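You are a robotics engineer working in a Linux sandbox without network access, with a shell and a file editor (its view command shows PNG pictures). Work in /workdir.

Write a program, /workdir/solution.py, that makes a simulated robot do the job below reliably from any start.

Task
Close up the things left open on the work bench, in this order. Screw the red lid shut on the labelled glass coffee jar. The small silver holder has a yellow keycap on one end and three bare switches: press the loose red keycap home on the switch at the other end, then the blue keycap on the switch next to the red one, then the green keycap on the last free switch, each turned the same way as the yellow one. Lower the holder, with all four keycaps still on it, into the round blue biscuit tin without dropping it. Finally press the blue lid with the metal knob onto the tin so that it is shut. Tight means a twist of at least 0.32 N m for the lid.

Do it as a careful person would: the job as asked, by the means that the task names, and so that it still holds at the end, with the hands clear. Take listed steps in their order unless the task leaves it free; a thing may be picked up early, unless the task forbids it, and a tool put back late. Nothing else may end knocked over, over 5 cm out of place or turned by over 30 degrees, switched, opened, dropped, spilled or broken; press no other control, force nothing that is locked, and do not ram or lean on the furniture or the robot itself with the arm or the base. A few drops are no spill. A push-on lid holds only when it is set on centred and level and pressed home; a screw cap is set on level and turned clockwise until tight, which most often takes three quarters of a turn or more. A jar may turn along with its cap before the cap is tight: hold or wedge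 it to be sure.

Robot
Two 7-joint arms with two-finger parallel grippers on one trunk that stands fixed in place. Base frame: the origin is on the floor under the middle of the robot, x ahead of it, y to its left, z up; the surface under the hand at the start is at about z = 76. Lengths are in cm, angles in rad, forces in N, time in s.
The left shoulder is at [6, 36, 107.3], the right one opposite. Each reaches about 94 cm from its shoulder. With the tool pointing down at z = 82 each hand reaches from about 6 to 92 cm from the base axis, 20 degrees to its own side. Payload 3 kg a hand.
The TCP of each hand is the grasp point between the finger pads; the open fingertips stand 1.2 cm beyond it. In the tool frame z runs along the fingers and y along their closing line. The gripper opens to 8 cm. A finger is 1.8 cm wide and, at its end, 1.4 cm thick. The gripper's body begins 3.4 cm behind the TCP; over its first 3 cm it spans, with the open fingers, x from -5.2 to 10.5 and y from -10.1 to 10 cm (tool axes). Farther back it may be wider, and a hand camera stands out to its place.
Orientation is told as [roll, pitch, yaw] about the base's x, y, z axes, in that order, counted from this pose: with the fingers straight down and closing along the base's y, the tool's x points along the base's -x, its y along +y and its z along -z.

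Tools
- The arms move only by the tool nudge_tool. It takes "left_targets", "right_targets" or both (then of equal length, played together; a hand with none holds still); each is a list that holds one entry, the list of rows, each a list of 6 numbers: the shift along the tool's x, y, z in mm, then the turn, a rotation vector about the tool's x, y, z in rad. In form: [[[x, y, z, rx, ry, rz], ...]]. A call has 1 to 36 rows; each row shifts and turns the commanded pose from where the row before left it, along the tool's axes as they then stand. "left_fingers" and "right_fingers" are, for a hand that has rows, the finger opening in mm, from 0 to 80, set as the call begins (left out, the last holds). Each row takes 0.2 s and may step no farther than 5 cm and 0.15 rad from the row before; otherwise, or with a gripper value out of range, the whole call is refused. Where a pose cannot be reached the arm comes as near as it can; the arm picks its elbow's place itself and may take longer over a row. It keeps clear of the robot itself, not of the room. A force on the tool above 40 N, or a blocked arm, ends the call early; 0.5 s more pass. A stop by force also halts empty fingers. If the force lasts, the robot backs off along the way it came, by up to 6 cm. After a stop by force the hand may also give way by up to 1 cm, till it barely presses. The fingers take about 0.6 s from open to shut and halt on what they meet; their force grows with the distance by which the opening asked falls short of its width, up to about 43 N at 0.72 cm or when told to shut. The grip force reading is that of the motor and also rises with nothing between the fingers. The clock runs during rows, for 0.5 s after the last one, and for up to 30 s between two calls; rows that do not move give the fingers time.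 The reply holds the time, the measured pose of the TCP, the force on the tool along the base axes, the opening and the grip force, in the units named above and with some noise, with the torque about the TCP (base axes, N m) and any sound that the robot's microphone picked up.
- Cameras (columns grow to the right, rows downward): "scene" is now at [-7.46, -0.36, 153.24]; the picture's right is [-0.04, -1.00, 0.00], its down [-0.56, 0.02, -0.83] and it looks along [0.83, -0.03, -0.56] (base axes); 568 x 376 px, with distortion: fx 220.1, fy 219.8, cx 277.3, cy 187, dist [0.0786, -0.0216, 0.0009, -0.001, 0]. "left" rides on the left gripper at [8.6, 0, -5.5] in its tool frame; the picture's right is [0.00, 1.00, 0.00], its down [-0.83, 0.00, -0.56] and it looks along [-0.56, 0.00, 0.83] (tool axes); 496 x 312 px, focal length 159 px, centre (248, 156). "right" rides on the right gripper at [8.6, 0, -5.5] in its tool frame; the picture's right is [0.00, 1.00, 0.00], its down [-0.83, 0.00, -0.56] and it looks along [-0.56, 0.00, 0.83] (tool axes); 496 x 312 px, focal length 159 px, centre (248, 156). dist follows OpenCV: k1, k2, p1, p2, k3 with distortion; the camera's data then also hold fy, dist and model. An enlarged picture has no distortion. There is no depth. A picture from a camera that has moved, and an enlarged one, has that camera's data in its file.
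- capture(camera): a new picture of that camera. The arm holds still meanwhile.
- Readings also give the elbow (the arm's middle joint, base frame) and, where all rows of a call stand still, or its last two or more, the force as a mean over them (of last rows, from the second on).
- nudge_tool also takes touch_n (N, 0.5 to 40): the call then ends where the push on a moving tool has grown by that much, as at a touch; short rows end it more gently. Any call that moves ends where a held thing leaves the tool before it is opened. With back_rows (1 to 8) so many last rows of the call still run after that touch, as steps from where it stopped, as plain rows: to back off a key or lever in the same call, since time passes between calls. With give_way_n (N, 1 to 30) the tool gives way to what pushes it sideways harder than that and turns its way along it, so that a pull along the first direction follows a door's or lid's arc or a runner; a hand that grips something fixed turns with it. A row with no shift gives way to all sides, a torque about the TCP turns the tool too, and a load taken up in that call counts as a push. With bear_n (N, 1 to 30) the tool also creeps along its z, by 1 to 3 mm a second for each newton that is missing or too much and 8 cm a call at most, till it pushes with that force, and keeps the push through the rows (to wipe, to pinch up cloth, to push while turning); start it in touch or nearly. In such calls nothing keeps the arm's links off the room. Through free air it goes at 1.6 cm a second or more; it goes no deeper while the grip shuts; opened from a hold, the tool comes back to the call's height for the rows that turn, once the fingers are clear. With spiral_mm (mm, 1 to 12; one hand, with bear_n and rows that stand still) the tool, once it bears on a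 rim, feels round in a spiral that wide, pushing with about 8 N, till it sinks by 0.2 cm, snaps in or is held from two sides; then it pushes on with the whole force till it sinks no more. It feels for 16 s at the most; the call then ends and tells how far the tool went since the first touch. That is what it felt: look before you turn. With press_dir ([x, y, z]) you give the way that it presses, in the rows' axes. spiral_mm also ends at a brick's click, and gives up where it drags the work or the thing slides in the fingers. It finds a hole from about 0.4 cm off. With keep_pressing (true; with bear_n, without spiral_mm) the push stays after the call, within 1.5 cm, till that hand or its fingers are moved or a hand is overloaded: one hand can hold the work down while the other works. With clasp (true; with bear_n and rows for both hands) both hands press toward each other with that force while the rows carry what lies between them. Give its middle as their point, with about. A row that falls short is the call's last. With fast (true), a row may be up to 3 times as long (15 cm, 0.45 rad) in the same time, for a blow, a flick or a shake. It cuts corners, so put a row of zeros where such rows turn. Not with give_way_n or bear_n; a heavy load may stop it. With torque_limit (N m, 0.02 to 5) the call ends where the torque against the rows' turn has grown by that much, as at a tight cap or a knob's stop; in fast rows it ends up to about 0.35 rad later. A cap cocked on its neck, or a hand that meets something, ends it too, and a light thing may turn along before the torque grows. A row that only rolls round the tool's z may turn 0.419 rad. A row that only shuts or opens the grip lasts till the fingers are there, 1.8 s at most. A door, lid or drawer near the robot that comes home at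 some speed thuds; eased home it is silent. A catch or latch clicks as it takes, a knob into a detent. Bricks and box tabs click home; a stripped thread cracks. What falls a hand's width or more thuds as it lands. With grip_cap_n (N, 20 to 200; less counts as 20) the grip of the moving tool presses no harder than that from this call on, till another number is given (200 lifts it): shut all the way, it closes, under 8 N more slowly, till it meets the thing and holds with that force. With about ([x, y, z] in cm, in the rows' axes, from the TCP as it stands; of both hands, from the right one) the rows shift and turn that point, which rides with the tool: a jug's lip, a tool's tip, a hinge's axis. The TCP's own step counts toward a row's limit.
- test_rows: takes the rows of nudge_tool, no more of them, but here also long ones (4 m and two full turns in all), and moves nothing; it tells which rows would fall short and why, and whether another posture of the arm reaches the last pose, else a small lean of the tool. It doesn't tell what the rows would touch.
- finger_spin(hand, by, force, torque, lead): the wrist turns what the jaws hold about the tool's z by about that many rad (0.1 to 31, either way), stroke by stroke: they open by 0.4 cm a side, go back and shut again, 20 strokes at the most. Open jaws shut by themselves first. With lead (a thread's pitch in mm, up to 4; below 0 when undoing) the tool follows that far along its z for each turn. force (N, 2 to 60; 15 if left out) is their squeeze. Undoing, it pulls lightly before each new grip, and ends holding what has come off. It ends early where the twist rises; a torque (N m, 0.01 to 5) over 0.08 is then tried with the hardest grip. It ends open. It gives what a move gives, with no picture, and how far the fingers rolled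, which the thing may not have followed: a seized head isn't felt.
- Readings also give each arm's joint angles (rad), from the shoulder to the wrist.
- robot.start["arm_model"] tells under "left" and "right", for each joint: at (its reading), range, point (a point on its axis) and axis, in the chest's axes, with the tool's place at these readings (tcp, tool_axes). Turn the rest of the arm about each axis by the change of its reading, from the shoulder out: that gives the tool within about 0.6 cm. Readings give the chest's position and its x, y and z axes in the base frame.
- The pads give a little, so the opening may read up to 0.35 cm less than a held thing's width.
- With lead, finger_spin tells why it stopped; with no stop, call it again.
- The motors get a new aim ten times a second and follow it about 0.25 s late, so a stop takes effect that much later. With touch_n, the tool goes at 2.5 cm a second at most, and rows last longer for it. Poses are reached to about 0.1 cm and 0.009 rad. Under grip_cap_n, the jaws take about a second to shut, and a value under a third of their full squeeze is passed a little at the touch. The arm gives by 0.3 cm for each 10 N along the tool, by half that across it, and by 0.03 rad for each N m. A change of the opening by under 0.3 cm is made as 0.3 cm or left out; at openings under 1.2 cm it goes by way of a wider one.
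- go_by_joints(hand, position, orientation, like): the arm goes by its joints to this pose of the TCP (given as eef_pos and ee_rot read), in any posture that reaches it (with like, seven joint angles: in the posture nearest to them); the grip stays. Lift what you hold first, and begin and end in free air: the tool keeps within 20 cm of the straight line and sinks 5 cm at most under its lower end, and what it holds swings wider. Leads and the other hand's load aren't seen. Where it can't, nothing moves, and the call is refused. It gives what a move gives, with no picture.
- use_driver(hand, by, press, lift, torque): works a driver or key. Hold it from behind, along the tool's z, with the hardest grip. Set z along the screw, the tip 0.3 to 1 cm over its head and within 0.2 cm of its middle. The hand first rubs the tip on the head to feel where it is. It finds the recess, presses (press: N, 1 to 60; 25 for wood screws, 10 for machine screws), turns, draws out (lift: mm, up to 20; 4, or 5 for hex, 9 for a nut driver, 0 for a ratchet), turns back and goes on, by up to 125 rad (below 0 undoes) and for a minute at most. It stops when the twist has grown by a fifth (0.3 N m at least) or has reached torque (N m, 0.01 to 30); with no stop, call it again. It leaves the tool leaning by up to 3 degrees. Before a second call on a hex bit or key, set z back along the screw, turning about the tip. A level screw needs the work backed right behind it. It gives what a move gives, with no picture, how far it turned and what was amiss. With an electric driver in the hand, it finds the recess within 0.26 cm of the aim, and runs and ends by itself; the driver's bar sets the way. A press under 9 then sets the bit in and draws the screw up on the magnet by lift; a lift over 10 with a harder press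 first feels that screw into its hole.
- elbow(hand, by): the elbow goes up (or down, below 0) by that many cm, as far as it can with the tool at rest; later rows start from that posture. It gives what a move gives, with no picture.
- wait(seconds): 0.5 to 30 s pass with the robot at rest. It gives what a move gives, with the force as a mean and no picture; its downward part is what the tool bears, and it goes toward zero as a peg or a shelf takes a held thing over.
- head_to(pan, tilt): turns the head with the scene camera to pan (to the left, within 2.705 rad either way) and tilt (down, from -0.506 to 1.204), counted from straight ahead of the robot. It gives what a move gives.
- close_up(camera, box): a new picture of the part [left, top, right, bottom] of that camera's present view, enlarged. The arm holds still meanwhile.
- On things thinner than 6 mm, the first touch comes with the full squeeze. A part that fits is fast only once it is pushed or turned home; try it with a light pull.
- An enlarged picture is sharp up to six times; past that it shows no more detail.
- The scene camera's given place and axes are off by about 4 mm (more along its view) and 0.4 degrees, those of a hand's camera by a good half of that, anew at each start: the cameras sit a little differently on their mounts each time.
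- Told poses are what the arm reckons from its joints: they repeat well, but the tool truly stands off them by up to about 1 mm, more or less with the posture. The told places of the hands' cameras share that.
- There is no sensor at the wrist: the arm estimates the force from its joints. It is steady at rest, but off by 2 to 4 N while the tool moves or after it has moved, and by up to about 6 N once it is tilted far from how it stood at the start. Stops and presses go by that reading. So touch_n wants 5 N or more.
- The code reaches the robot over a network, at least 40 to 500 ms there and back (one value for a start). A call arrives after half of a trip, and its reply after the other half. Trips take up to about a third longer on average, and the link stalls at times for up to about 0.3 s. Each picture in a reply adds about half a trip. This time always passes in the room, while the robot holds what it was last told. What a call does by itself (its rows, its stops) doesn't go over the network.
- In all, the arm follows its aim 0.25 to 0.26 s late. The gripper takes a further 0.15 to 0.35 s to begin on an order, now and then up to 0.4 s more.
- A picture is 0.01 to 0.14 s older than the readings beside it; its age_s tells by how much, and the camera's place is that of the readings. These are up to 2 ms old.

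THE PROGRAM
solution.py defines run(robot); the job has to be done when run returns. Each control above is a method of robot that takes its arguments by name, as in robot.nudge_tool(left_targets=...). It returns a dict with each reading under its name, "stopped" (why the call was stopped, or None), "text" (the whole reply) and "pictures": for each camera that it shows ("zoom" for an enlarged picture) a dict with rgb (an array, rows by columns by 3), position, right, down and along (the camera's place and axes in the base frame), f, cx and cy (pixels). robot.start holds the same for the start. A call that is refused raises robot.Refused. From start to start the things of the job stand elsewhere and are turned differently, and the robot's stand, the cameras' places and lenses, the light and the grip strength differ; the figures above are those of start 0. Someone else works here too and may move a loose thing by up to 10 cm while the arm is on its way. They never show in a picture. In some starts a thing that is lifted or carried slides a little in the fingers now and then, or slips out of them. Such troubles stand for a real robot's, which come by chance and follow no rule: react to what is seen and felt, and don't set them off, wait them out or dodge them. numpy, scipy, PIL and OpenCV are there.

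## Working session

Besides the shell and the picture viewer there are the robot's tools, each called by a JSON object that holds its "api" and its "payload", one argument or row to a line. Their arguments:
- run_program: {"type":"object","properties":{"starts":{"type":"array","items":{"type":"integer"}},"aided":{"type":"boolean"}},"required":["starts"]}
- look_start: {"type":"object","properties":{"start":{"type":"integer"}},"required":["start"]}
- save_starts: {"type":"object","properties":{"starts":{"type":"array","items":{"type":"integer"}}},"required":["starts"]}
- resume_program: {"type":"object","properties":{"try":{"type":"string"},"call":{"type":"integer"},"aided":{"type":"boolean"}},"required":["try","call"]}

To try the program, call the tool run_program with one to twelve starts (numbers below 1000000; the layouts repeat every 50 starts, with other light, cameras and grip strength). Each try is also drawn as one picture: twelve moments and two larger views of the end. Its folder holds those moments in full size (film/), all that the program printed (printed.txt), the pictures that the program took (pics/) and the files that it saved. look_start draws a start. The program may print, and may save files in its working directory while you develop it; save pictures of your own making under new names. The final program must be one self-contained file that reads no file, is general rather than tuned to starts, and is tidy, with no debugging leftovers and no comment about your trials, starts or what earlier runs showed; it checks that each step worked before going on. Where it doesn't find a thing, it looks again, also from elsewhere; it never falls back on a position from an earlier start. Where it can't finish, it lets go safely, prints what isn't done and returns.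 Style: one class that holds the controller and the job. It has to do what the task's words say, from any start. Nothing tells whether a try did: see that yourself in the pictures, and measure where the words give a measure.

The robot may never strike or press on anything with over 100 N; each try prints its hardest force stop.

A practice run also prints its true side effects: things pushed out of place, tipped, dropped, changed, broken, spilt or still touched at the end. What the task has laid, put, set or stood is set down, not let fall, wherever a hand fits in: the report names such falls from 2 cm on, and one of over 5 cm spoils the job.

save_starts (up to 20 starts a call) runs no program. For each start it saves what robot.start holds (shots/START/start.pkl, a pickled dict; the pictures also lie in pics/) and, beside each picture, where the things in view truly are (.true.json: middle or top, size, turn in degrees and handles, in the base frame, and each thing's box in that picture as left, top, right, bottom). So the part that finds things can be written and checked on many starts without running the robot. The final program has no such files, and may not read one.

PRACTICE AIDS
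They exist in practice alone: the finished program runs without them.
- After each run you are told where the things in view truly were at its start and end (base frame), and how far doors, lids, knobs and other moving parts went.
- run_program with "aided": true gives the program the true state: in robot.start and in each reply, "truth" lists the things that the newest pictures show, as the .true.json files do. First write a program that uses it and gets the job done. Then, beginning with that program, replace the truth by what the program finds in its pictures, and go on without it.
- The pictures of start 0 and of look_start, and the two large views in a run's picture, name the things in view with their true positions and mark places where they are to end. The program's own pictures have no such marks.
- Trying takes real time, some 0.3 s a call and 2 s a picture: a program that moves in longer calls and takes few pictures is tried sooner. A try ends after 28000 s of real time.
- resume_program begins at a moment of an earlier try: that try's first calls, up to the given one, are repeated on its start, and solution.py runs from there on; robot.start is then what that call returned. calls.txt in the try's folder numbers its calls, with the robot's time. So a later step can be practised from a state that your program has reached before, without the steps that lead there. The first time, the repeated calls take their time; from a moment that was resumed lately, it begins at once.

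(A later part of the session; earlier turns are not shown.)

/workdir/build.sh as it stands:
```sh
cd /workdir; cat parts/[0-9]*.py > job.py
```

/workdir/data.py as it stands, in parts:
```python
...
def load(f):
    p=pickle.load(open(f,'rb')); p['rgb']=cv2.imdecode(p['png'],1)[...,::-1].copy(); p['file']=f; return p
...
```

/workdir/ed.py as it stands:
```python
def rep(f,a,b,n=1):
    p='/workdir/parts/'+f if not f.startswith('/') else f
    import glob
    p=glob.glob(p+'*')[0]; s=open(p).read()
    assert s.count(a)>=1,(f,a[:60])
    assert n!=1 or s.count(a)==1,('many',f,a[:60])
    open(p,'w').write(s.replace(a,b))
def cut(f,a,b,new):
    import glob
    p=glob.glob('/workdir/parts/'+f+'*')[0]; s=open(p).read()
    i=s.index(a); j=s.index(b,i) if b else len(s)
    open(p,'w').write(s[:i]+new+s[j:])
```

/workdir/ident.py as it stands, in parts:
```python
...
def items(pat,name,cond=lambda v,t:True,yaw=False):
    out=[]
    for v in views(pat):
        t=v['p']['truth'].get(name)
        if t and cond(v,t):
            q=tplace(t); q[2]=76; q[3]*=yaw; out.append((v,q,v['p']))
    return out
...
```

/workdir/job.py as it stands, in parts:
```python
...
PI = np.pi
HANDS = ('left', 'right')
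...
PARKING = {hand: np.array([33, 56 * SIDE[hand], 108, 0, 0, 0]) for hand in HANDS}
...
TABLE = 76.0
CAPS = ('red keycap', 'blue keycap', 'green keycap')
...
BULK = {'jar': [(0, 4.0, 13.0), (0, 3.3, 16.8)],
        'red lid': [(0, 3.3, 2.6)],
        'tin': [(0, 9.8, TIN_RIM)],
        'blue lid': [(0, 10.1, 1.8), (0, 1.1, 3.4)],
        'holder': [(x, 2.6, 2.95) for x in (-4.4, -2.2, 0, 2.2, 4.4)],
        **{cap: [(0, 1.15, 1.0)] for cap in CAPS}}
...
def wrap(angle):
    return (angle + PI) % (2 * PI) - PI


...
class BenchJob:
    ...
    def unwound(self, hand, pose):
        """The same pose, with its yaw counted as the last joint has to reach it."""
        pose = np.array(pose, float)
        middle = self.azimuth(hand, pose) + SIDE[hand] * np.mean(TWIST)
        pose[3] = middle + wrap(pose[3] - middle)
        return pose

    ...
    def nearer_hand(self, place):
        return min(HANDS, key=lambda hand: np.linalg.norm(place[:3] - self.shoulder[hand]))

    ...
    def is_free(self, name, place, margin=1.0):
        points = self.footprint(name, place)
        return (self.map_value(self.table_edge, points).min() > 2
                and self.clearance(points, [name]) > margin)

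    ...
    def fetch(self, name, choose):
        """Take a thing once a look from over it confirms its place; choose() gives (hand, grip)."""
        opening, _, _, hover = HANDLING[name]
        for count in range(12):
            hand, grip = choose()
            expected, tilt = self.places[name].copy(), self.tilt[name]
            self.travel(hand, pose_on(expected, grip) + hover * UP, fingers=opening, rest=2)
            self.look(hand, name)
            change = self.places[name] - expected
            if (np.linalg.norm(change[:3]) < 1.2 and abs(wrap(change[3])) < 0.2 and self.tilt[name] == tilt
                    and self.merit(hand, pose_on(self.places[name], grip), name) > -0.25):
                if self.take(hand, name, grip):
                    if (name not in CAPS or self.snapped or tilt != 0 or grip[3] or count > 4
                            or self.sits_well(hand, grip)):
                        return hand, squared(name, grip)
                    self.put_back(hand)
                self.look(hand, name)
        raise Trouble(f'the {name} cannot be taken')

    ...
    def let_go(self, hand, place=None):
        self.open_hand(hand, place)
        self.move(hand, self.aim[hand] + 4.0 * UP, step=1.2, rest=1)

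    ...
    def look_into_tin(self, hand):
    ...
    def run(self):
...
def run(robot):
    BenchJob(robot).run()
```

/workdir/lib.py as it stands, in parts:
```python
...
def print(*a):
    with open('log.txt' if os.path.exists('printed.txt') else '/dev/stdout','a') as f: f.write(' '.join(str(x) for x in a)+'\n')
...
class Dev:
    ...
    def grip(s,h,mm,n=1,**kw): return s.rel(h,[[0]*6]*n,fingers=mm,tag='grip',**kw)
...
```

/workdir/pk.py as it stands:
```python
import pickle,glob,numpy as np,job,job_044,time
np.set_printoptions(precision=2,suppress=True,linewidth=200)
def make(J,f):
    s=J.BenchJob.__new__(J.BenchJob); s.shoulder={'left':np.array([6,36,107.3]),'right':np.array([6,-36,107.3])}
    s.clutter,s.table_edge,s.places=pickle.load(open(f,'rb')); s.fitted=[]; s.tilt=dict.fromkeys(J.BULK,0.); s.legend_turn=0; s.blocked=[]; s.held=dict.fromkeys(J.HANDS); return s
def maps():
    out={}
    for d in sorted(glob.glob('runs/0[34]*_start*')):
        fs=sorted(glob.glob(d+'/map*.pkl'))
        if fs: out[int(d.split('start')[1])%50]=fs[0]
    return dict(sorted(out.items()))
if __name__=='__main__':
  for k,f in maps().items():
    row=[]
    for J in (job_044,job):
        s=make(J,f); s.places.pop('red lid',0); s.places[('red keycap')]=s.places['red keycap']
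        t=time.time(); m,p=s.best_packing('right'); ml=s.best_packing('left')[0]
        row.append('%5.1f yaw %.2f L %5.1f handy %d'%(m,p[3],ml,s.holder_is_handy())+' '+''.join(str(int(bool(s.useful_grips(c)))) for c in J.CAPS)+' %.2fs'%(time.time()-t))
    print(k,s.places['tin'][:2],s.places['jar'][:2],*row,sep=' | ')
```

{"api": "resume_program", "payload": {
  "try": "044_start39",
  "call": 316,
  "aided": true
}}

```text
start 39: the program ran to its end; ended at 931 s after 213 calls; force stops 0; side effects: none; picture: runs/051_start39/film.png
truly, at the start (base frame, cm): coffee jar middle [53.9, 46.9, 84.1], turned -155.0 degrees; keycap holder middle [66.5, 4.5, 77.0], turned -11.0 degrees; biscuit tin middle [65.0, -22.0, 80.2], turned -90.0 degrees; microfibre cloth middle [90.9, 32.4, 127.0], its own corners [[77.4, 49.3, 122.8], [77.9, 17.1, 122.3], [106.2, 16.1, 127.4], [106.4, 48.5, 127.3]], 94% lying open; test button middle [70.0, 31.2, 78.1], slid to -0.0 (shut 0.0, open 0.2); cell tester middle [70.0, 29.0, 77.8], turned -90.0 degrees; charger switch middle [72.0, 41.6, 78.9], turned to 10.0 degrees (shut 10.0, open -10.0); red keycap middle [64.0, 15.0, 76.5], turned 0.0 degrees; lid middle [45.5, -11.0, 77.7], turned -90.0 degrees; blue keycap middle [56.0, 15.0, 76.5], turned 0.0 degrees; lid middle [44.0, 19.0, 77.3], turned -90.0 degrees; power bank box middle [87.8, 4.4, 136.5], turned -69.0 degrees; cell charger middle [77.0, 45.0, 78.1], turned -90.0 degrees; rechargeable cell middle [85.9, 31.8, 76.9], turned 7.0 degrees; rechargeable cell middle [86.2, 28.9, 76.9], turned 7.0 degrees; rechargeable cell middle [85.5, 34.7, 76.9], turned 7.0 degrees
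truly, at the end (base frame, cm): coffee jar middle [54.1, 46.8, 84.1], turned -154.0 degrees; keycap holder middle [62.8, -25.4, 77.4], turned -45.0 degrees; biscuit tin middle [65.5, -21.6, 80.2], turned -90.0 degrees; lid middle [54.1, 46.8, 91.3], turned 111.0 degrees; cross screwdriver middle [40.0, -60.0, 77.5], turned -90.0 degrees; spare blue thumb stick middle [52.2, -54.0, 81.1], turned to 0.0 degrees (shut 0.0, open 22.0); spare orange thumb stick middle [52.2, -59.7, 81.1], turned to 0.0 degrees (shut 0.0, open 22.0); spare direction pad middle [53.1, -52.1, 80.3], slid to -0.0 (shut 0.0, open 0.2); game controller middle [50.9, -57.0, 78.2], turned -90.0 degrees; kitchen scale tare button middle [63.4, -57.5, 77.9], slid to -0.0 (shut 0.0, open 0.2)
truly, parts that move: test button slides from 0 (shut) to 2 (open) mm: -0 at the start, -0 to -0 on the way, -0 at the end; charger switch turns from 10 (shut) to -10 (open) degrees: 10 at the start, 10 to 10 on the way, 10 at the end; spare blue thumb stick turns from 0 (shut) to 22 (open) degrees: 0 at the start, 0 to 0 on the way, 0 at the end; spare orange thumb stick turns from 0 (shut) to 22 (open) degrees: 0 at the start, 0 to 0 on the way, 0 at the end; spare direction pad slides from 0 (shut) to 2 (open) mm: -0 at the start, -0 to -0 on the way, -0 at the end; kitchen scale tare button slides from 0 (shut) to 2 (open) mm: -0 at the start, -0 to -0 on the way, -0 at the end; spare back bumper slides from 0 (shut) to 1 (open) mm: -0 at the start, -0 to -0 on the way, -0 at the end; spare brake trigger slides from 0 (shut) to 4 (open) mm: -0 at the start, -0 to -0 on the way, -0 at the end
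survey True
legend True
green True
pack True
shut True
```

{"api": "resume_program", "payload": {
  "try": "044_start39",
  "call": 537,
  "aided": true
}}

```text
start 39: the program ran to its end; ended at 1184 s after 122 calls; force stops 1, the hardest at 40 N; side effects: none; picture: runs/052_start39/film.png
truly, at the start (base frame, cm): coffee jar middle [53.9, 46.9, 84.1], turned -155.0 degrees; keycap holder middle [66.5, 4.5, 77.0], turned -11.0 degrees; biscuit tin middle [65.0, -22.0, 80.2], turned -90.0 degrees; microfibre cloth middle [90.9, 32.4, 127.0], its own corners [[77.4, 49.3, 122.8], [77.9, 17.1, 122.3], [106.2, 16.1, 127.4], [106.4, 48.5, 127.3]], 94% lying open; test button middle [70.0, 31.2, 78.1], slid to -0.0 (shut 0.0, open 0.2); cell tester middle [70.0, 29.0, 77.8], turned -90.0 degrees; charger switch middle [72.0, 41.6, 78.9], turned to 10.0 degrees (shut 10.0, open -10.0); red keycap middle [64.0, 15.0, 76.5], turned 0.0 degrees; lid middle [45.5, -11.0, 77.7], turned -90.0 degrees; blue keycap middle [56.0, 15.0, 76.5], turned 0.0 degrees; lid middle [44.0, 19.0, 77.3], turned -90.0 degrees; power bank box middle [87.8, 4.4, 136.5], turned -69.0 degrees; cell charger middle [77.0, 45.0, 78.1], turned -90.0 degrees; rechargeable cell middle [85.9, 31.8, 76.9], turned 7.0 degrees; rechargeable cell middle [86.2, 28.9, 76.9], turned 7.0 degrees; rechargeable cell middle [85.5, 34.7, 76.9], turned 7.0 degrees
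truly, at the end (base frame, cm): coffee jar middle [54.1, 46.8, 84.1], turned -154.0 degrees; keycap holder middle [67.3, -18.9, 77.4], turned 135.0 degrees; biscuit tin middle [64.8, -22.3, 80.2], turned -90.0 degrees; lid middle [54.1, 46.8, 91.3], turned 111.0 degrees; cross screwdriver middle [40.0, -60.0, 77.5], turned -90.0 degrees; spare blue thumb stick middle [52.2, -54.0, 81.1], turned to 0.0 degrees (shut 0.0, open 22.0); spare orange thumb stick middle [52.2, -59.7, 81.1], turned to 0.0 degrees (shut 0.0, open 22.0); spare direction pad middle [53.1, -52.1, 80.3], slid to -0.0 (shut 0.0, open 0.2); game controller middle [50.9, -57.0, 78.2], turned -90.0 degrees; kitchen scale tare button middle [63.4, -57.5, 77.9], slid to -0.0 (shut 0.0, open 0.2)
truly, parts that move: test button slides from 0 (shut) to 2 (open) mm: -0 at the start, -0 to -0 on the way, -0 at the end; charger switch turns from 10 (shut) to -10 (open) degrees: 10 at the start, 10 to 10 on the way, 10 at the end; spare blue thumb stick turns from 0 (shut) to 22 (open) degrees: 0 at the start, 0 to 0 on the way, 0 at the end; spare orange thumb stick turns from 0 (shut) to 22 (open) degrees: 0 at the start, 0 to 0 on the way, 0 at the end; spare direction pad slides from 0 (shut) to 2 (open) mm: -0 at the start, -0 to -0 on the way, -0 at the end; kitchen scale tare button slides from 0 (shut) to 2 (open) mm: -0 at the start, -0 to -0 on the way, -0 at the end; spray bottle trigger turns from 0 (shut) to 20 (open) degrees: -0 at the start, -0 to -0 on the way, -0 at the end; spare back bumper slides from 0 (shut) to 1 (open) mm: -0 at the start, -0 to -0 on the way, -0 at the end
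survey True
legend True
pack True
shut True
```

```bash
cd /workdir; grep -E "heard|TROUBLE|relocate|limit|put_back" runs/051_start39/log.txt | sed 's/  */ /g' | cut -c1-200; echo; grep -A75 "PRINT\|zoom" runs/052_start39/log.txt | head -0;  grep -v -E "blob|read_letter|locate Q|overview|survey|low_views|search|capture" runs/052_start39/log.txt | sed 's/  */ /g' | cut -c1-220 | tail -72
```

```text
 78 719.6 l lower<put_back<fetch [67.92 3.86 78.97 -0.18 0. 0. ] F [0.6, -1.5, 0.8] Tz -0.06 g 1.63 11.4 ([67.9, 3.9, 78.6], 2) 
 80 722.8 l let_go<put_back<fetch [67.88 3.86 82.94 -0.18 0. 0. ] F [0.7, -0.5, 0.7] Tz -0.05 g 2.83 0.0 
 93 738.4 l lower<put_back<fetch [68.04 3.71 78.91 -0.17 0. 0. ] F [0.7, -0.9, 0.0] Tz 0.02 g 1.66 11.6 ([68.0, 3.8, 78.6], 1) 
 95 741.6 l let_go<put_back<fetch [68.12 3.75 82.93 -0.17 0. 0. ] F [-0.2, -0.4, 1.4] Tz 0.08 g 2.76 0.1 
107 756.6 l lower<put_back<fetch [68.11 3.63 78.91 -0.15 0. 0. ] F [-1.5, -0.4, 1.3] Tz -0.05 g 1.66 11.8 ([68.0, 3.7, 78.6], 2) 
109 759.6 l let_go<put_back<fetch [68.05 3.65 82.93 -0.15 0. 0. ] F [0.9, -0.5, 0.3] Tz 0.07 g 2.86 0.1 
123 776.4 l lower<put_back<fetch [68.13 3.58 78.95 -0.15 0. 0. ] F [0.4, -0.7, 1.8] Tz 0.12 g 1.66 12.1 ([68.0, 3.6, 78.7], 1) 
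125 779.6 l let_go<put_back<fetch [68.11 3.59 82.95 -0.15 0. 0. ] F [-0.4, -1.1, 1.0] Tz -0.02 g 2.76 0.1 
137 794.6 l lower<put_back<fetch [68.14 3.53 79.2 -0.15 0. 0. ] F [-0.4, -1.5, 0.1] Tz -0.07 g 1.66 12.1 ([68.0, 3.6, 78.9], 1) ['stopped in row 3 (left hand): the force on the tool changed by as much
139 797.8 l let_go<put_back<fetch [68.08 3.53 83.19 -0.15 0. 0. ] F [-0.6, -0.1, 0.6] Tz 0.08 g 2.76 0.0 
163 829.9 l press<press_home<fit_keycap [67.89 3.54 80.17 -0.18 0. -0. ] F [-4.9, 2.3, 14.5] Tz 0.14 g 0.0 29.9 ['heard: snap']
201 912.8 r press<shut_tin<_run_code [ 65.5 -21.63 86.35 0.01 -0. -0. ] F [-1.5, -0.9, 6.1] Tz 0.03 g 1.99 41.8 ([65.5, -21.6, 84.8], 0) ['heard: snap']

 61 1051.1 l travel<inspect<_run_code [65.93 -3.04 85.07 -1.75 -0. -0. ] F [0.0, 0.1, 0.5] Tz 0.18 g 6.43 0.0 
 62 close_up left holder
 ERR left holder [ 0.04 -0.12] yaw 0.013 tilt 0 seen 0.0 76.0 [76.0, 77.9]
 63 close_up left readlegend
 64 1057.6 l travel<park<travel [ 32.98 56.07 107.97 -0. 0. -0. ] F [-0.5, -0.6, 1.7] Tz 0.03 g 6.43 0.0 
 65 1062.1 r travel<look_into_tin<holder_is_in_tin [ 68.53 -22.54 97.5 0. 0. 0. ] F [0.7, -0.5, -1.1] Tz 0.0 g 7.99 0.1 
 66 close_up right tin
 ERR right tin [-0.07 0.05] yaw 0.000 tilt 0 seen 0.0 76.0 [76.0, 84.5]
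 67 1066.4 r travel<park<travel [ 33.01 -56.02 108.12 0.01 0. 0.01] F [2.0, -0.4, 0.0] Tz 0.06 g 7.99 0.0 
 68 1067.4 l raise_elbow<travel<fetch [ 33.08 56.08 107.91 -0. 0. 0. ] F [0.8, -0.5, 0.9] Tz 0.31 g 6.43 0.1 ['left hand out of reach, approached as far as the arm can: row 1']
 69 1073.2 l travel<fetch<relocate [62.18 -2.15 84.69 -0.7 -0. 0. ] F [-0.5, 0.2, 1.4] Tz 0.12 g 6.43 0.1 
 70 close_up left holder
 ERR left holder [ 0. -0.11] yaw 0.010 tilt 0 seen 0.0 76.0 [76.0, 77.9]
 71 1075.0 l take<fetch<relocate [62.09 -2.19 84.7 -0.7 -0. 0. ] F [-0.3, 0.3, 1.9] Tz 0.17 g 6.43 0.2 
 72 1078.8 l lower<take<fetch [62.1 -2.18 77.65 -0.7 -0. 0. ] F [-0.1, 0.4, 1.6] Tz 0.03 g 6.43 0.0 
 73 1079.6 l settle<take<fetch [62.22 -2.17 77.75 -0.7 -0. 0. ] F [-0.6, 0.6, 1.0] Tz 0.15 g 6.43 0.1 
DRIFT holder [66.5, -2.9, 77.0] -12.0 -> [66.4, -5.5, 77.0] -39.0 tilt 0
 74 1081.6 l set_fingers<take<fetch [62.17 -2.14 77.74 -0.7 -0. 0. ] F [0.0, 0.4, 0.7] Tz 0.05 g 4.18 41.8 
 75 1083.6 l travel<set_down<relocate [62.21 -0.7 78.2 -0.2 0.01 0. ] F [-1.0, -1.7, -0.9] Tz -0.02 g 4.18 42.2 ([67.5, -1.7, 77.4], 0) 
 76 1084.4 l settle<travel<set_down [62.21 -0.7 78.25 -0.2 -0. 0. ] F [-0.4, -1.2, -0.6] Tz 0.11 g 4.18 42.0 ([67.5, -1.7, 77.5], 0) 
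 77 1086.4 l lower<set_down<relocate [62.2 -0.72 77.78 -0.2 -0. 0. ] F [0.0, -0.8, -0.4] Tz 0.05 g 4.18 41.5 ([67.5, -1.7, 77.0], 0) ['stopped in row 6 (left hand): the force on the tool changed by as much as was asked; 
 78 1087.8 l set_fingers<open_hand<let_go [62.21 -0.73 77.78 -0.2 -0. 0. ] F [0.0, -0.9, 1.4] Tz 0.06 g 6.36 0.0 
 79 1089.4 l let_go<set_down<relocate [62.25 -0.64 81.76 -0.2 -0. 0. ] F [0.0, -0.3, 1.1] Tz 0.0 g 6.36 0.1 
 80 close_up left holder
 ERR left holder [ 0.09 -0.09] yaw -0.008 tilt 0 seen 0.0 76.0 [76.0, 77.9]
 81 1096.4 l travel<park<travel [ 32.96 55.98 107.77 0. -0. -0. ] F [0.0, -1.0, 0.6] Tz 0.07 g 6.36 0.0 
 82 1103.4 r travel<fetch<pack_holder [68.37 -1.72 85.17 2.97 0.25 -0. ] F [1.7, -0.1, -0.5] Tz -0.09 g 6.41 0.1 
 83 1104.2 r settle<travel<fetch [68.6 -1.87 85.08 2.96 0.26 0. ] F [1.5, -0.3, -0.5] Tz 0.02 g 6.41 0.1 
 84 1105.0 r settle<travel<fetch [68.72 -2.03 84.96 2.96 0.26 0. ] F [1.2, 0.1, -1.2] Tz 0.02 g 6.41 0.0 
 85 close_up right holder
 ERR right holder [-0.01 0.02] yaw -0.016 tilt 0 seen 0.0 76.0 [76.0, 77.9]
 86 1106.6 r take<fetch<pack_holder [68.6 -1.87 84.96 2.95 0.26 0. ] F [0.8, -0.2, -0.8] Tz 0.01 g 6.41 0.0 
 87 1110.4 r lower<take<fetch [68.68 -1.91 78.04 2.95 0.26 0. ] F [-0.6, -0.4, -0.8] Tz 0.12 g 6.41 0.0 
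 88 1112.4 r set_fingers<take<fetch [68.67 -1.91 78.04 2.95 0.27 0. ] F [0.1, 0.2, -1.0] Tz 0.1 g 4.15 42.1 
 89 1120.2 r travel<pack_holder<_run_code [ 65.6 -15.92 88.68 0. 0.26 -0. ] F [0.8, -1.2, -2.5] Tz -0.13 g 4.15 42.3 ([66.9, -15.9, 87.6], 0) 
 90 1122.8 r travel<pack_holder<_run_code [ 64.8 -19.69 88.66 -0.78 0.26 0. ] F [2.8, -0.3, -2.3] Tz 0.03 g 4.15 41.9 ([65.7, -20.6, 87.6], 0) 
 91 close_up right tin
 ERR right tin [-0.03 0.06] yaw 0.000 tilt 0 seen 0.0 76.0 [76.0, 84.5]
 92 1124.6 r pack_holder<_run_code<_run_module_as_main [ 64.84 -19.72 88.63 -0.79 0.26 0.39] F [1.2, 0.7, -2.0] Tz -0.02 g 4.15 41.9 ([66.0, -20.3, 87.7], 22) 
 93 1132.3 r pack_holder<_run_code<_run_module_as_main [ 65.99 -18.31 79.06 -0.79 0.26 0.39] F [1.5, 0.7, -0.9] Tz -0.06 g 4.15 41.7 ([67.2, -18.9, 78.1], 22) ['stopped in row 35 (right hand): the force on the tool chang
 94 1134.0 r set_fingers<pack_holder<_run_code [ 65.99 -18.34 79.05 -0.79 0.26 0.38] F [2.1, 0.7, -0.3] Tz -0.06 g 4.46 0.1 
 95 1135.6 r set_fingers<pack_holder<_run_code [ 66.03 -18.34 79.14 -0.79 0.26 0.38] F [3.5, 1.9, 2.1] Tz -0.03 g 4.92 0.1 
 96 1138.5 r pack_holder<_run_code<_run_module_as_main [ 64.81 -19.69 88.52 -0.79 0.26 0.38] F [1.5, 1.9, -0.1] Tz -0.05 g 4.97 0.2 
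 97 1140.0 r pack_holder<_run_code<_run_module_as_main [ 64.83 -19.67 90.67 -0.78 -0. -0. ] F [0.6, 0.6, -1.0] Tz -0.06 g 4.97 0.2 
 98 1142.2 r travel<look_into_tin<holder_is_in_tin [ 68.41 -24.15 97.53 -0.53 0. -0. ] F [0.1, -1.1, -0.4] Tz -0.05 g 4.97 0.2 
 99 close_up right tin
 ERR right tin [-0.01 -0.01] yaw 0.000 tilt 0 seen 0.0 76.0 [76.0, 84.5]
100 1143.9 r travel<look_into_tin<shut_tin [ 68.21 -24.31 97.55 -0.53 0. -0. ] F [0.2, -1.1, -0.8] Tz 0.02 g 4.97 0.0 
101 close_up right tin
 ERR right tin [ 0.01 -0.02] yaw 0.000 tilt 0 seen 0.0 76.0 [76.0, 84.5]
102 1147.4 r travel<fetch<shut_tin [ 44.92 -11.31 87.17 0. 0. -0. ] F [-0.5, 0.1, 0.5] Tz 0.01 g 4.56 0.1 
103 close_up right blue lid
 ERR right blue lid [-0.03 -0.04] yaw 0.000 tilt 0 seen 0.0 76.0 [76.0, 79.4]
104 1148.7 r take<fetch<shut_tin [ 45.43 -11.09 87.17 0. 0. -0. ] F [0.4, 0.2, -0.1] Tz -0.07 g 4.56 0.1 
105 1152.9 r lower<take<fetch [ 45.46 -11.08 79.21 0. 0. -0. ] F [1.7, -0.8, -1.1] Tz -0.04 g 4.56 0.1 
106 1155.1 r set_fingers<take<fetch [ 45.46 -11.09 79.2 0. 0. -0. ] F [1.6, -0.4, -1.0] Tz -0.08 g 1.99 42.3 
107 1159.2 r travel<shut_tin<_run_code [ 64.71 -22.33 88.74 -0. -0.01 -0. ] F [1.6, -0.3, -1.0] Tz -0.04 g 1.99 41.8 ([64.7, -22.3, 87.2], 0) 
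108 1160.0 r settle<shut_tin<_run_code [ 64.83 -22.3 88.71 0. 0. -0. ] F [1.3, -0.6, -1.1] Tz -0.03 g 1.99 42.4 ([64.8, -22.3, 87.2], 0) 
109 1163.4 r lower<shut_tin<_run_code [ 64.86 -22.32 86.43 0. 0. -0. ] F [0.7, -1.6, -0.2] Tz 0.0 g 1.99 42.1 ([64.9, -22.3, 84.9], 0) ['stopped in row 13 (right hand): the force on the tool changed by as much as was ask
110 1165.2 r press<shut_tin<_run_code [ 64.86 -22.31 86.39 0. 0. -0. ] F [0.2, -2.2, 8.2] Tz -0.05 g 1.99 41.6 ([64.9, -22.3, 84.9], 0) ['heard: snap']
111 1166.2 r press<shut_tin<_run_code [ 64.8 -22.33 86.34 0. 0. -0. ] F [0.0, -1.8, 2.8] Tz -0.06 g 1.99 42.4 ([64.8, -22.3, 84.8], 0) 
112 1167.6 r set_fingers<open_hand<shut_tin [ 64.83 -22.3 86.23 0. 0. -0. ] F [0.4, -1.7, 0.1] Tz 0.1 g 4.58 0.1 
113 1168.8 r press_home<shut_tin<_run_code [ 64.8 -22.32 88.39 0. 0. -0. ] F [1.4, 0.0, -0.6] Tz -0.18 g 4.58 0.0 
114 1170.4 r press_home<shut_tin<_run_code [ 64.8 -22.3 88.38 -0. 0. 0. ] F [1.0, 0.0, -0.5] Tz -0.06 g 0.0 32.5 
115 1172.4 r press_home<shut_tin<_run_code [ 64.75 -22.31 87.68 -0. 0. 0. ] F [-0.5, -0.4, 3.5] Tz -0.01 g 0.0 32.1 
116 1174.2 r press<press_home<shut_tin [ 64.75 -22.31 87.68 -0. 0. 0. ] F [-3.0, -1.1, 9.6] Tz -0.01 g 0.0 32.4 
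117 1175.2 r press<press_home<shut_tin [ 64.76 -22.31 87.68 -0. 0. 0. ] F [-0.7, -0.5, 4.0] Tz 0.0 g 0.0 32.6 
118 1176.4 r press_home<shut_tin<_run_code [ 64.73 -22.31 90.07 -0. 0. 0. ] F [0.0, 0.5, -0.9] Tz -0.04 g 0.0 32.7 
119 1178.1 r set_fingers<recover<finish [ 64.73 -22.31 90.08 -0. 0. 0. ] F [-0.1, 0.5, -1.0] Tz -0.04 g 1.2 0.1 
120 1179.5 r recover<finish<_run_code [ 64.75 -22.38 97.92 -0. 0. 0. ] F [1.4, -0.8, -0.9] Tz -0.04 g 1.2 0.0 
121 1183.1 r travel<park<finish [ 32.93 -56.2 107.8 0. -0. 0. ] F [0.4, -0.4, 0.0] Tz 0.0 g 1.2 0.1 
122 1183.9 r settle<travel<park [ 33.07 -56.08 107.91 0. -0. 0. ] F [-0.2, -1.0, -0.5] Tz -0.1 g 1.2 0.0 
```

```bash
cd /workdir; cat > /tmp/e.py <<'E'
import sys; sys.path.insert(0,'/workdir')
from ed import *
rep('20','''                    if (name not in CAPS or self.snapped or tilt != 0 or grip[3] or count > 4
                            or self.sits_well(hand, grip)):
''','''                    to_carry = name in CAPS and expected[2] < TABLE + 1 and tilt == 0 and not grip[3]
                    if not to_carry or count > 4 or self.sits_well(hand, grip):
''')
E
python /tmp/e.py; sh build.sh; cat > dry.py <<'E'
import sys,pickle,time,numpy as np,job,builtins
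from job import *
from pk import maps
np.set_printoptions(precision=1,suppress=True,linewidth=200)
M={k:pickle.load(open(f,'rb')) for k,f in maps().items()}
class Dry(BenchJob):
    def __init__(s,m,places):
        s.shoulder={'left':np.array([6,36,107.3]),'right':np.array([6,-36,107.3])}
        s.clutter,s.table_edge,_=m; s.places=places; s.true=dict(places)
        s.aim={h:PARKING[h].astype(float) for h in HANDS}; s.opening=dict.fromkeys(HANDS,80); s.held=dict.fromkeys(HANDS)
        s.parked=dict.fromkeys(HANDS,True); s.bracing=None; s.fitted=[]; s.lid_on=False; s.tilt=dict.fromkeys(BULK,0.); s.packed=False
        s.snapped=False; s.blocked=[]; s.pinched_at=0; s.lid_turn=0; s.jar_moved=np.zeros(4); s.legend_turn=0
        s.state={h+'_joint angles':0 for h in HANDS}; s.ev=[]; s.mount={h:(np.array([8.6,0,-5.5]),None) for h in HANDS}
    def survey(s): pass
    def look_around(s): pass
    def read_legend(s,h): pass
    def raise_elbow(s,h): pass
    def measured(s,h): return s.aim[h].copy()
    def gap(s,h): return 7.3 if s.bracing and s.bracing[0]==h else 6.4
    def follow(s,h,path,fingers=None,**k):
        if fingers is not None: s.opening[h]=fingers
        s.parked[h]=False
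        if path: s.aim[h]=s.unwound(h,path[-1])
        return True
    def is_gripping(s,h,n): return True
    def look(s,h,n): pass
    def sits_well(s,h,grip): return abs(np.sin(2*grip[2]))<.1
    def keycap_in_hand(s,h): return 1,0,.2
    def lid_offset(s,h): return np.zeros(3)
    def press(s,h,d): s.snapped=True; return True
    def run_lid_down(s,h): s.lid_on=True; s.lid_turn=4.4; s.let_go(h)
    def twist_tight(s,h,f): s.lid_turn+=.6; s.opening[h]=80
    def swing_to(s,h,poses,p): s.aim[h]=s.unwound(h,poses[0])
    def holder_is_in_tin(s): s.look_into_tin(s.nearer_hand(s.places['tin'])); return s.packed
    def relocate(s,n,*a,**k): s.ev.append(n.split()[0]); return super().relocate(n,*a,**k)
    def attempt(s,step,tries): return super().attempt(step,min(tries,2))
def layout(seed):
    rng=np.random.default_rng(seed); k=list(M)[rng.integers(len(M))]; m=M[k]; P={n:p.copy() for n,p in m[2].items()}
    off=np.round((P['tin'][:2]-[70,-17])/5)*5; del P['jar'],P['holder']; s=Dry(m,P)
    for n in CAPS: P[n][3]=0
    while 1:
        p=np.r_[off+[rng.uniform(62,77),rng.uniform(1,20)],TABLE,rng.uniform(-PI,PI)]
        if s.is_free('holder',p,1.0): P['holder']=p; break
    while 1:
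        p=np.r_[off+[rng.uniform(43,82),rng.uniform(0,56)],TABLE,0]
        if s.is_free('jar',p,1.5): P['jar']=p; break
    s.legend_turn=0 if abs(wrap(P['holder'][3]))<PI/2 else PI*(rng.random()<.5)
    return k,off,s
def one(seed):
    k,off,s=layout(seed); j,h=s.places['jar'].copy(),s.places['holder'].copy(); out=[]
    job.print=lambda *a:out.append(' '.join(map(str,a))) if a[0]!='done:' else None
    t=time.time(); s.run()
    return '%s seed %d map %d off %s jar %s holder %s %s jar moved %.1f %.0fs %s'%('FAIL' if any('not done' in o for o in out) else 'ok',seed,k,off,j[:2]-off,np.r_[h[:2]-off,h[3]],s.ev,np.linalg.norm(s.jar_moved[:2]),time.time()-t,out[:3])
if __name__=='__main__':
    from multiprocessing import Pool
    with Pool(2) as p:
        for r in p.imap(one,range(int(sys.argv[1]),int(sys.argv[2]))): builtins.print(r,flush=True)
E
time OMP_NUM_THREADS=1 python dry.py 0 20
```

```text
ok seed 0 map 27 off [-5.  0.] jar [48.3 40.4] holder [72.9 11.3  2.7] ['green'] jar moved 0.0 2s []
ok seed 1 map 15 off [ 0. -5.] jar [75.3 22.9] holder [76.3  3.7  2.8] ['jar', 'holder', 'jar', 'red', 'green'] jar moved 1.5 3s []
FAIL seed 2 map 26 off [ 0. -5.] jar [58.3 10.5] holder [72.   9.   0.8] ['holder', 'holder'] jar moved 0.0 4s ['trouble: no way to move the holder to a better place', 'trouble: no way to move the holder to a better place', 'not done: fitting the red keycap']
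ok seed 3 map 25 off [ 5. -0.] jar [49.2 41.1] holder [63.4  9.2 -0.1] ['jar', 'green'] jar moved 0.0 1s []
ok seed 4 map 23 off [ 0. -0.] jar [49.8 48.8] holder [71.1  8.2  1.9] ['jar', 'holder', 'red', 'green'] jar moved 0.0 2s []
ok seed 5 map 21 off [  5. -10.] jar [44.9 56. ] holder [74.1 10.8 -1.3] ['jar', 'holder', 'green'] jar moved 0.0 2s []
ok seed 6 map 14 off [ 0. -0.] jar [45.  47.6] holder [67.1  8.  -0.8] ['jar', 'green'] jar moved 0.0 2s []
ok seed 7 map 32 off [ 0. -5.] jar [54.7 48.9] holder [75.5 15.7 -1.7] ['jar', 'holder', 'green'] jar moved 0.0 2s []
ok seed 8 map 23 off [ 0. -0.] jar [76.9 21.9] holder [76.8  7.1  1.8] ['jar', 'holder', 'jar', 'green', 'jar'] jar moved 0.0 3s []
ok seed 9 map 13 off [0. 0.] jar [55.3 39.5] holder [66.3 12.5  1.7] ['jar', 'green'] jar moved 0.0 2s []
ok seed 10 map 24 off [ 0. -5.] jar [65.5 42.2] holder [74.6  9.1  2.9] ['jar', 'holder', 'green'] jar moved 0.0 3s []
ok seed 11 map 4 off [-0.  0.] jar [48.8 52. ] holder [69.5 12.4 -3. ] ['jar', 'green'] jar moved 0.0 2s []
ok seed 12 map 19 off [ 0. -5.] jar [56.6 12.9] holder [76.2  4.6 -2. ] ['holder', 'jar', 'jar', 'holder', 'green', 'jar'] jar moved 0.0 4s []
ok seed 13 map 28 off [  0. -10.] jar [46. 53.] holder [74.8 16.4 -1.5] ['jar', 'holder', 'green'] jar moved 0.0 3s []
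ok seed 14 map 4 off [-0.  0.] jar [65.3 41.8] holder [71.6 11.4  1.6] ['jar', 'holder', 'green'] jar moved 0.0 2s []
ok seed 15 map 29 off [ 0. -5.] jar [60.8 54.7] holder [74.2  7.5 -2.9] ['jar', 'holder', 'green'] jar moved 0.0 2s []
FAIL seed 16 map 17 off [  5. -10.] jar [50.2 39. ] holder [74.8  1.8  1.9] ['holder', 'holder'] jar moved 0.0 1s ['trouble: no way to move the holder to a better place', 'trouble: no way to move the holder to a better place', 'not done: fitting the red keycap']
ok seed 17 map 23 off [ 0. -0.] jar [59.7 34.2] holder [64.4 11.6 -0.8] ['jar', 'blue', 'green'] jar moved 0.0 3s []
ok seed 18 map 28 off [  0. -10.] jar [65.5 26.6] holder [76.5 11.7  0.9] ['holder', 'jar', 'jar', 'green', 'jar'] jar moved 0.0 4s []
ok seed 19 map 18 off [-5. -5.] jar [55.1 40.2] holder [75.9  6.2 -2.8] ['jar', 'green'] jar moved 0.0 3s []
real	0m25.213s
user	0m47.953s
sys	0m0.104s
```

```bash
cd /workdir; time OMP_NUM_THREADS=1 timeout 570 python dry.py 20 380 > dry1.txt; grep -c ^ok dry1.txt; grep FAIL dry1.txt | sed "s/'not done.*//; s/trouble: //g; s/no way to move/NW/g; s/ to a better place//g" | cut -c1-220; grep ^ok dry1.txt | grep trouble | cut -c1-250
```

```text
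313
FAIL seed 33 map 28 off [  0. -10.] jar [79.7 16.6] holder [68.5  8.6 -2.7] [] jar moved 0.0 0s ['no hand reaches both the red lid and the jar', 'no hand reaches both the red lid and the jar', 
FAIL seed 38 map 7 off [ 0. -5.] jar [61.9  7.6] holder [76.   1.8  2.1] ['holder', 'holder'] jar moved 0.0 4s ['NW the holder', 'NW the holder', 
FAIL seed 41 map 21 off [  5. -10.] jar [76.1 19.6] holder [73.5  3.4  2.1] [] jar moved 0.0 0s ['no hand reaches both the red lid and the jar', 'no hand reaches both the red lid and the jar', 
FAIL seed 42 map 2 off [0. 0.] jar [57.5 51.9] holder [73.8  3.4 -0.3] ['jar', 'green', 'green'] jar moved 0.0 47s ['NW the green keycap', 'NW the green keycap', 
FAIL seed 43 map 16 off [ -5. -10.] jar [53.9 15.6] holder [66.   9.  -0.3] [] jar moved 0.0 0s ['no hand reaches both the red lid and the jar', 'no hand reaches both the red lid and the jar', 
FAIL seed 70 map 20 off [0. 0.] jar [60.7 12.9] holder [72.9  7.1  2.9] ['holder', 'holder'] jar moved 0.0 4s ['NW the holder', 'NW the holder', 
FAIL seed 72 map 32 off [ 0. -5.] jar [45.  16.3] holder [72.7  6.9  0.5] [] jar moved 0.0 0s ['no hand reaches both the red lid and the jar', 'no hand reaches both the red lid and the jar', 
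FAIL seed 81 map 1 off [0. 0.] jar [46.8 15.6] holder [68.7 10.6 -0.2] [] jar moved 0.0 0s ['no hand reaches both the red lid and the jar', 'no hand reaches both the red lid and the jar', 
FAIL seed 86 map 32 off [ 0. -5.] jar [48.7 15.4] holder [64.   8.7 -1. ] [] jar moved 0.0 0s ['no hand reaches both the red lid and the jar', 'no hand reaches both the red lid and the jar', 
FAIL seed 87 map 19 off [ 0. -5.] jar [59.7 10.6] holder [73.8  4.3 -0.1] ['holder', 'jar', 'jar', 'green', 'green'] jar moved 4.7 29s ['NW the green keycap', 'NW the green keycap', 
FAIL seed 100 map 24 off [ 0. -5.] jar [81.3 15.9] holder [70.9  6.5 -2.9] [] jar moved 0.0 0s ['no hand reaches both the red lid and the jar', 'no hand reaches both the red lid and the jar', 
FAIL seed 103 map 17 off [  5. -10.] jar [60.1 27. ] holder [74.9  3.  -1.3] ['holder', 'holder'] jar moved 0.0 0s ['NW the holder', 'NW the holder', 
FAIL seed 106 map 17 off [  5. -10.] jar [45.2 35.6] holder [76.5  3.6 -1.1] ['holder', 'holder'] jar moved 0.0 0s ['NW the holder', 'NW the holder', 
FAIL seed 112 map 6 off [  0. -10.] jar [72.7 10.7] holder [63.2 10.4  2.1] ['jar', 'holder', 'jar', 'green', 'green'] jar moved 1.5 26s ['NW the green keycap', 'NW the green keycap', 
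FAIL seed 120 map 10 off [ 5. -0.] jar [57.1 29. ] holder [70.7 11.7  0.3] [] jar moved 0.0 0s ['no hand reaches both the red lid and the jar', 'no hand reaches both the red lid and the jar', 
FAIL seed 122 map 27 off [-5.  0.] jar [52.7 32.4] holder [64.6  8.2 -1.8] [] jar moved 0.0 0s ['no hand reaches both the red lid and the jar', 'no hand reaches both the red lid and the jar', 
FAIL seed 123 map 0 off [-0.  0.] jar [63.2 13. ] holder [75.9  5.4  1.9] ['holder', 'holder'] jar moved 0.0 3s ['NW the holder', 'NW the holder', 
FAIL seed 128 map 22 off [0. 0.] jar [46.1 32.8] holder [69.1  9.2 -0.6] [] jar moved 0.0 0s ['no hand reaches both the red lid and the jar', 'no hand reaches both the red lid and the jar', 
FAIL seed 143 map 29 off [ 0. -5.] jar [60.5  7. ] holder [76.7 10.6  1. ] ['holder', 'holder'] jar moved 1.5 3s ['NW the holder', 'NW the holder', 
FAIL seed 144 map 10 off [ 5. -0.] jar [75.8  6.4] holder [62.9  6.7 -2.6] [] jar moved 0.0 0s ['no hand reaches both the red lid and the jar', 'no hand reaches both the red lid and the jar', 
FAIL seed 146 map 28 off [  0. -10.] jar [78.3  8.9] holder [67.7  9.1 -1. ] [] jar moved 0.0 0s ['no hand reaches both the red lid and the jar', 'no hand reaches both the red lid and the jar', 
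FAIL seed 148 map 3 off [ 0. -5.] jar [80.6  7.4] holder [66.8  8.5  2.2] [] jar moved 0.0 0s ['no hand reaches both the red lid and the jar', 'no hand reaches both the red lid and the jar', 
FAIL seed 160 map 1 off [0. 0.] jar [49.2 14.8] holder [71.5  7.9 -0.9] [] jar moved 0.0 0s ['no hand reaches both the red lid and the jar', 'no hand reaches both the red lid and the jar', 
FAIL seed 174 map 11 off [ 0. -5.] jar [78.9  3.3] holder [63.7 11.3  2.9] [] jar moved 0.0 0s ['no hand reaches both the red lid and the jar', 'no hand reaches both the red lid and the jar', 
FAIL seed 188 map 13 off [0. 0.] jar [56.9  9.9] holder [72.8 16.9  0.7] ['holder', 'holder'] jar moved 0.0 4s ['NW the holder', 'NW the holder', 
FAIL seed 192 map 26 off [ 0. -5.] jar [67.9  7.1] holder [76.5 13.4 -1.5] ['holder', 'holder'] jar moved 0.0 3s ['NW the holder', 'NW the holder', 
FAIL seed 206 map 17 off [  5. -10.] jar [46.3 46.4] holder [75.4  3.   2.2] ['holder', 'holder'] jar moved 0.0 0s ['NW the holder', 'NW the holder', 
FAIL seed 210 map 8 off [-5. -5.] jar [43.6 31.7] holder [72.3  8.9  0.7] [] jar moved 0.0 0s ['no hand reaches both the red lid and the jar', 'no hand reaches both the red lid and the jar', 
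FAIL seed 219 map 4 off [-0.  0.] jar [47.3 43.2] holder [74.7  2.2 -1.9] ['jar', 'holder', 'holder', 'green', 'holder', 'holder', 'green', 'holder', 'holder', 'green', 'holder', 'holder', 'green', 'holder', 'holder', 'g
FAIL seed 220 map 25 off [ 5. -0.] jar [55.2 14.8] holder [76.6 17.1 -2.1] ['holder', 'holder'] jar moved 0.0 3s ['NW the holder', 'NW the holder', 
FAIL seed 229 map 17 off [  5. -10.] jar [58.7 43.7] holder [75.7  1.1 -1.2] ['jar', 'holder', 'holder'] jar moved 0.0 0s ['NW the holder', 'NW the holder', 
FAIL seed 235 map 21 off [  5. -10.] jar [57.  34.7] holder [75.4  7.7  2.1] ['holder', 'holder'] jar moved 0.0 0s ['NW the holder', 'NW the holder', 
FAIL seed 236 map 17 off [  5. -10.] jar [56.4 12.3] holder [68.  12.3 -2.4] ['holder', 'holder'] jar moved 0.0 3s ['NW the holder', 'NW the holder', 
FAIL seed 237 map 25 off [ 5. -0.] jar [81.3  1. ] holder [65.5  6.8  0.4] [] jar moved 0.0 0s ['no hand reaches both the red lid and the jar', 'no hand reaches both the red lid and the jar', 
FAIL seed 262 map 23 off [ 0. -0.] jar [68.7 50.5] holder [75.2  1.8 -1. ] ['jar', 'holder', 'holder', 'green', 'holder', 'holder', 'green'] jar moved 0.0 45s ['NW the green keycap', 'NW the green keycap', 
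FAIL seed 263 map 26 off [ 0. -5.] jar [78.9  2. ] holder [64.1  6.1  0.5] [] jar moved 0.0 0s ['no hand reaches both the red lid and the jar', 'no hand reaches both the red lid and the jar', 
FAIL seed 279 map 18 off [-5. -5.] jar [43.2 17.1] holder [64.8  7.  -0.5] [] jar moved 0.0 0s ['no hand reaches both the red lid and the jar', 'no hand reaches both the red lid and the jar', 
FAIL seed 293 map 3 off [ 0. -5.] jar [66.1 10.7] holder [74.6  6.7 -1.7] ['jar', 'holder', 'holder'] jar moved 3.0 3s ['NW the holder', 'NW the holder', 
FAIL seed 302 map 25 off [ 5. -0.] jar [81.6  6.3] holder [64.9  5.7  1.3] [] jar moved 0.0 0s ['no hand reaches both the red lid and the jar', 'no hand reaches both the red lid and the jar', 
FAIL seed 303 map 13 off [0. 0.] jar [75.7 11.1] holder [74.2  3.  -0.4] ['jar', 'holder', 'holder', 'green', 'holder', 'holder', 'green'] jar moved 6.7 48s ['NW the green keycap', 'NW the green keycap', 
FAIL seed 314 map 14 off [ 0. -0.] jar [48.1 15. ] holder [72.7 15.3  0.4] [] jar moved 0.0 0s ['no hand reaches both the red lid and the jar', 'no hand reaches both the red lid and the jar', 
FAIL seed 334 map 20 off [0. 0.] jar [81.8  3.5] holder [66.7  7.6  0.5] [] jar moved 0.0 0s ['no hand reaches both the red lid and the jar', 'no hand reaches both the red lid and the jar', 
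FAIL seed 336 map 12 off [ -5. -10.] jar [44.6 16.5] holder [68.3 10.7  0.9] [] jar moved 0.0 0s ['no hand reaches both the red lid and the jar', 'no hand reaches both the red lid and the jar', 
FAIL seed 347 map 21 off [  5. -10.] jar [78.1 23.4] holder [64.1  6.8  3.1] [] jar moved 0.0 0s ['no hand reaches both the red lid and the jar', 'no hand reaches both the red lid and the jar', 
FAIL seed 353 map 4 off [-0.  0.] jar [79.2  1. ] holder [62.9  9.7 -0.1] [] jar moved 0.0 0s ['no hand reaches both the red lid and the jar', 'no hand reaches both the red lid and the jar', 
FAIL seed 358 map 23 off [ 0. -0.] jar [58.7  7.2] holder [70.2  9.   1. ] ['holder', 'holder'] jar moved 1.5 4s ['NW the holder', 'NW the holder', 
FAIL seed 376 map 11 off [ 0. -5.] jar [44.3 32.5] holder [72.4 11.  -1.9] [] jar moved 0.0 0s ['no hand reaches both the red lid and the jar', 'no hand reaches both the red lid and the jar', 
real	9m28.170s
user	18m47.797s
sys	0m0.210s
```

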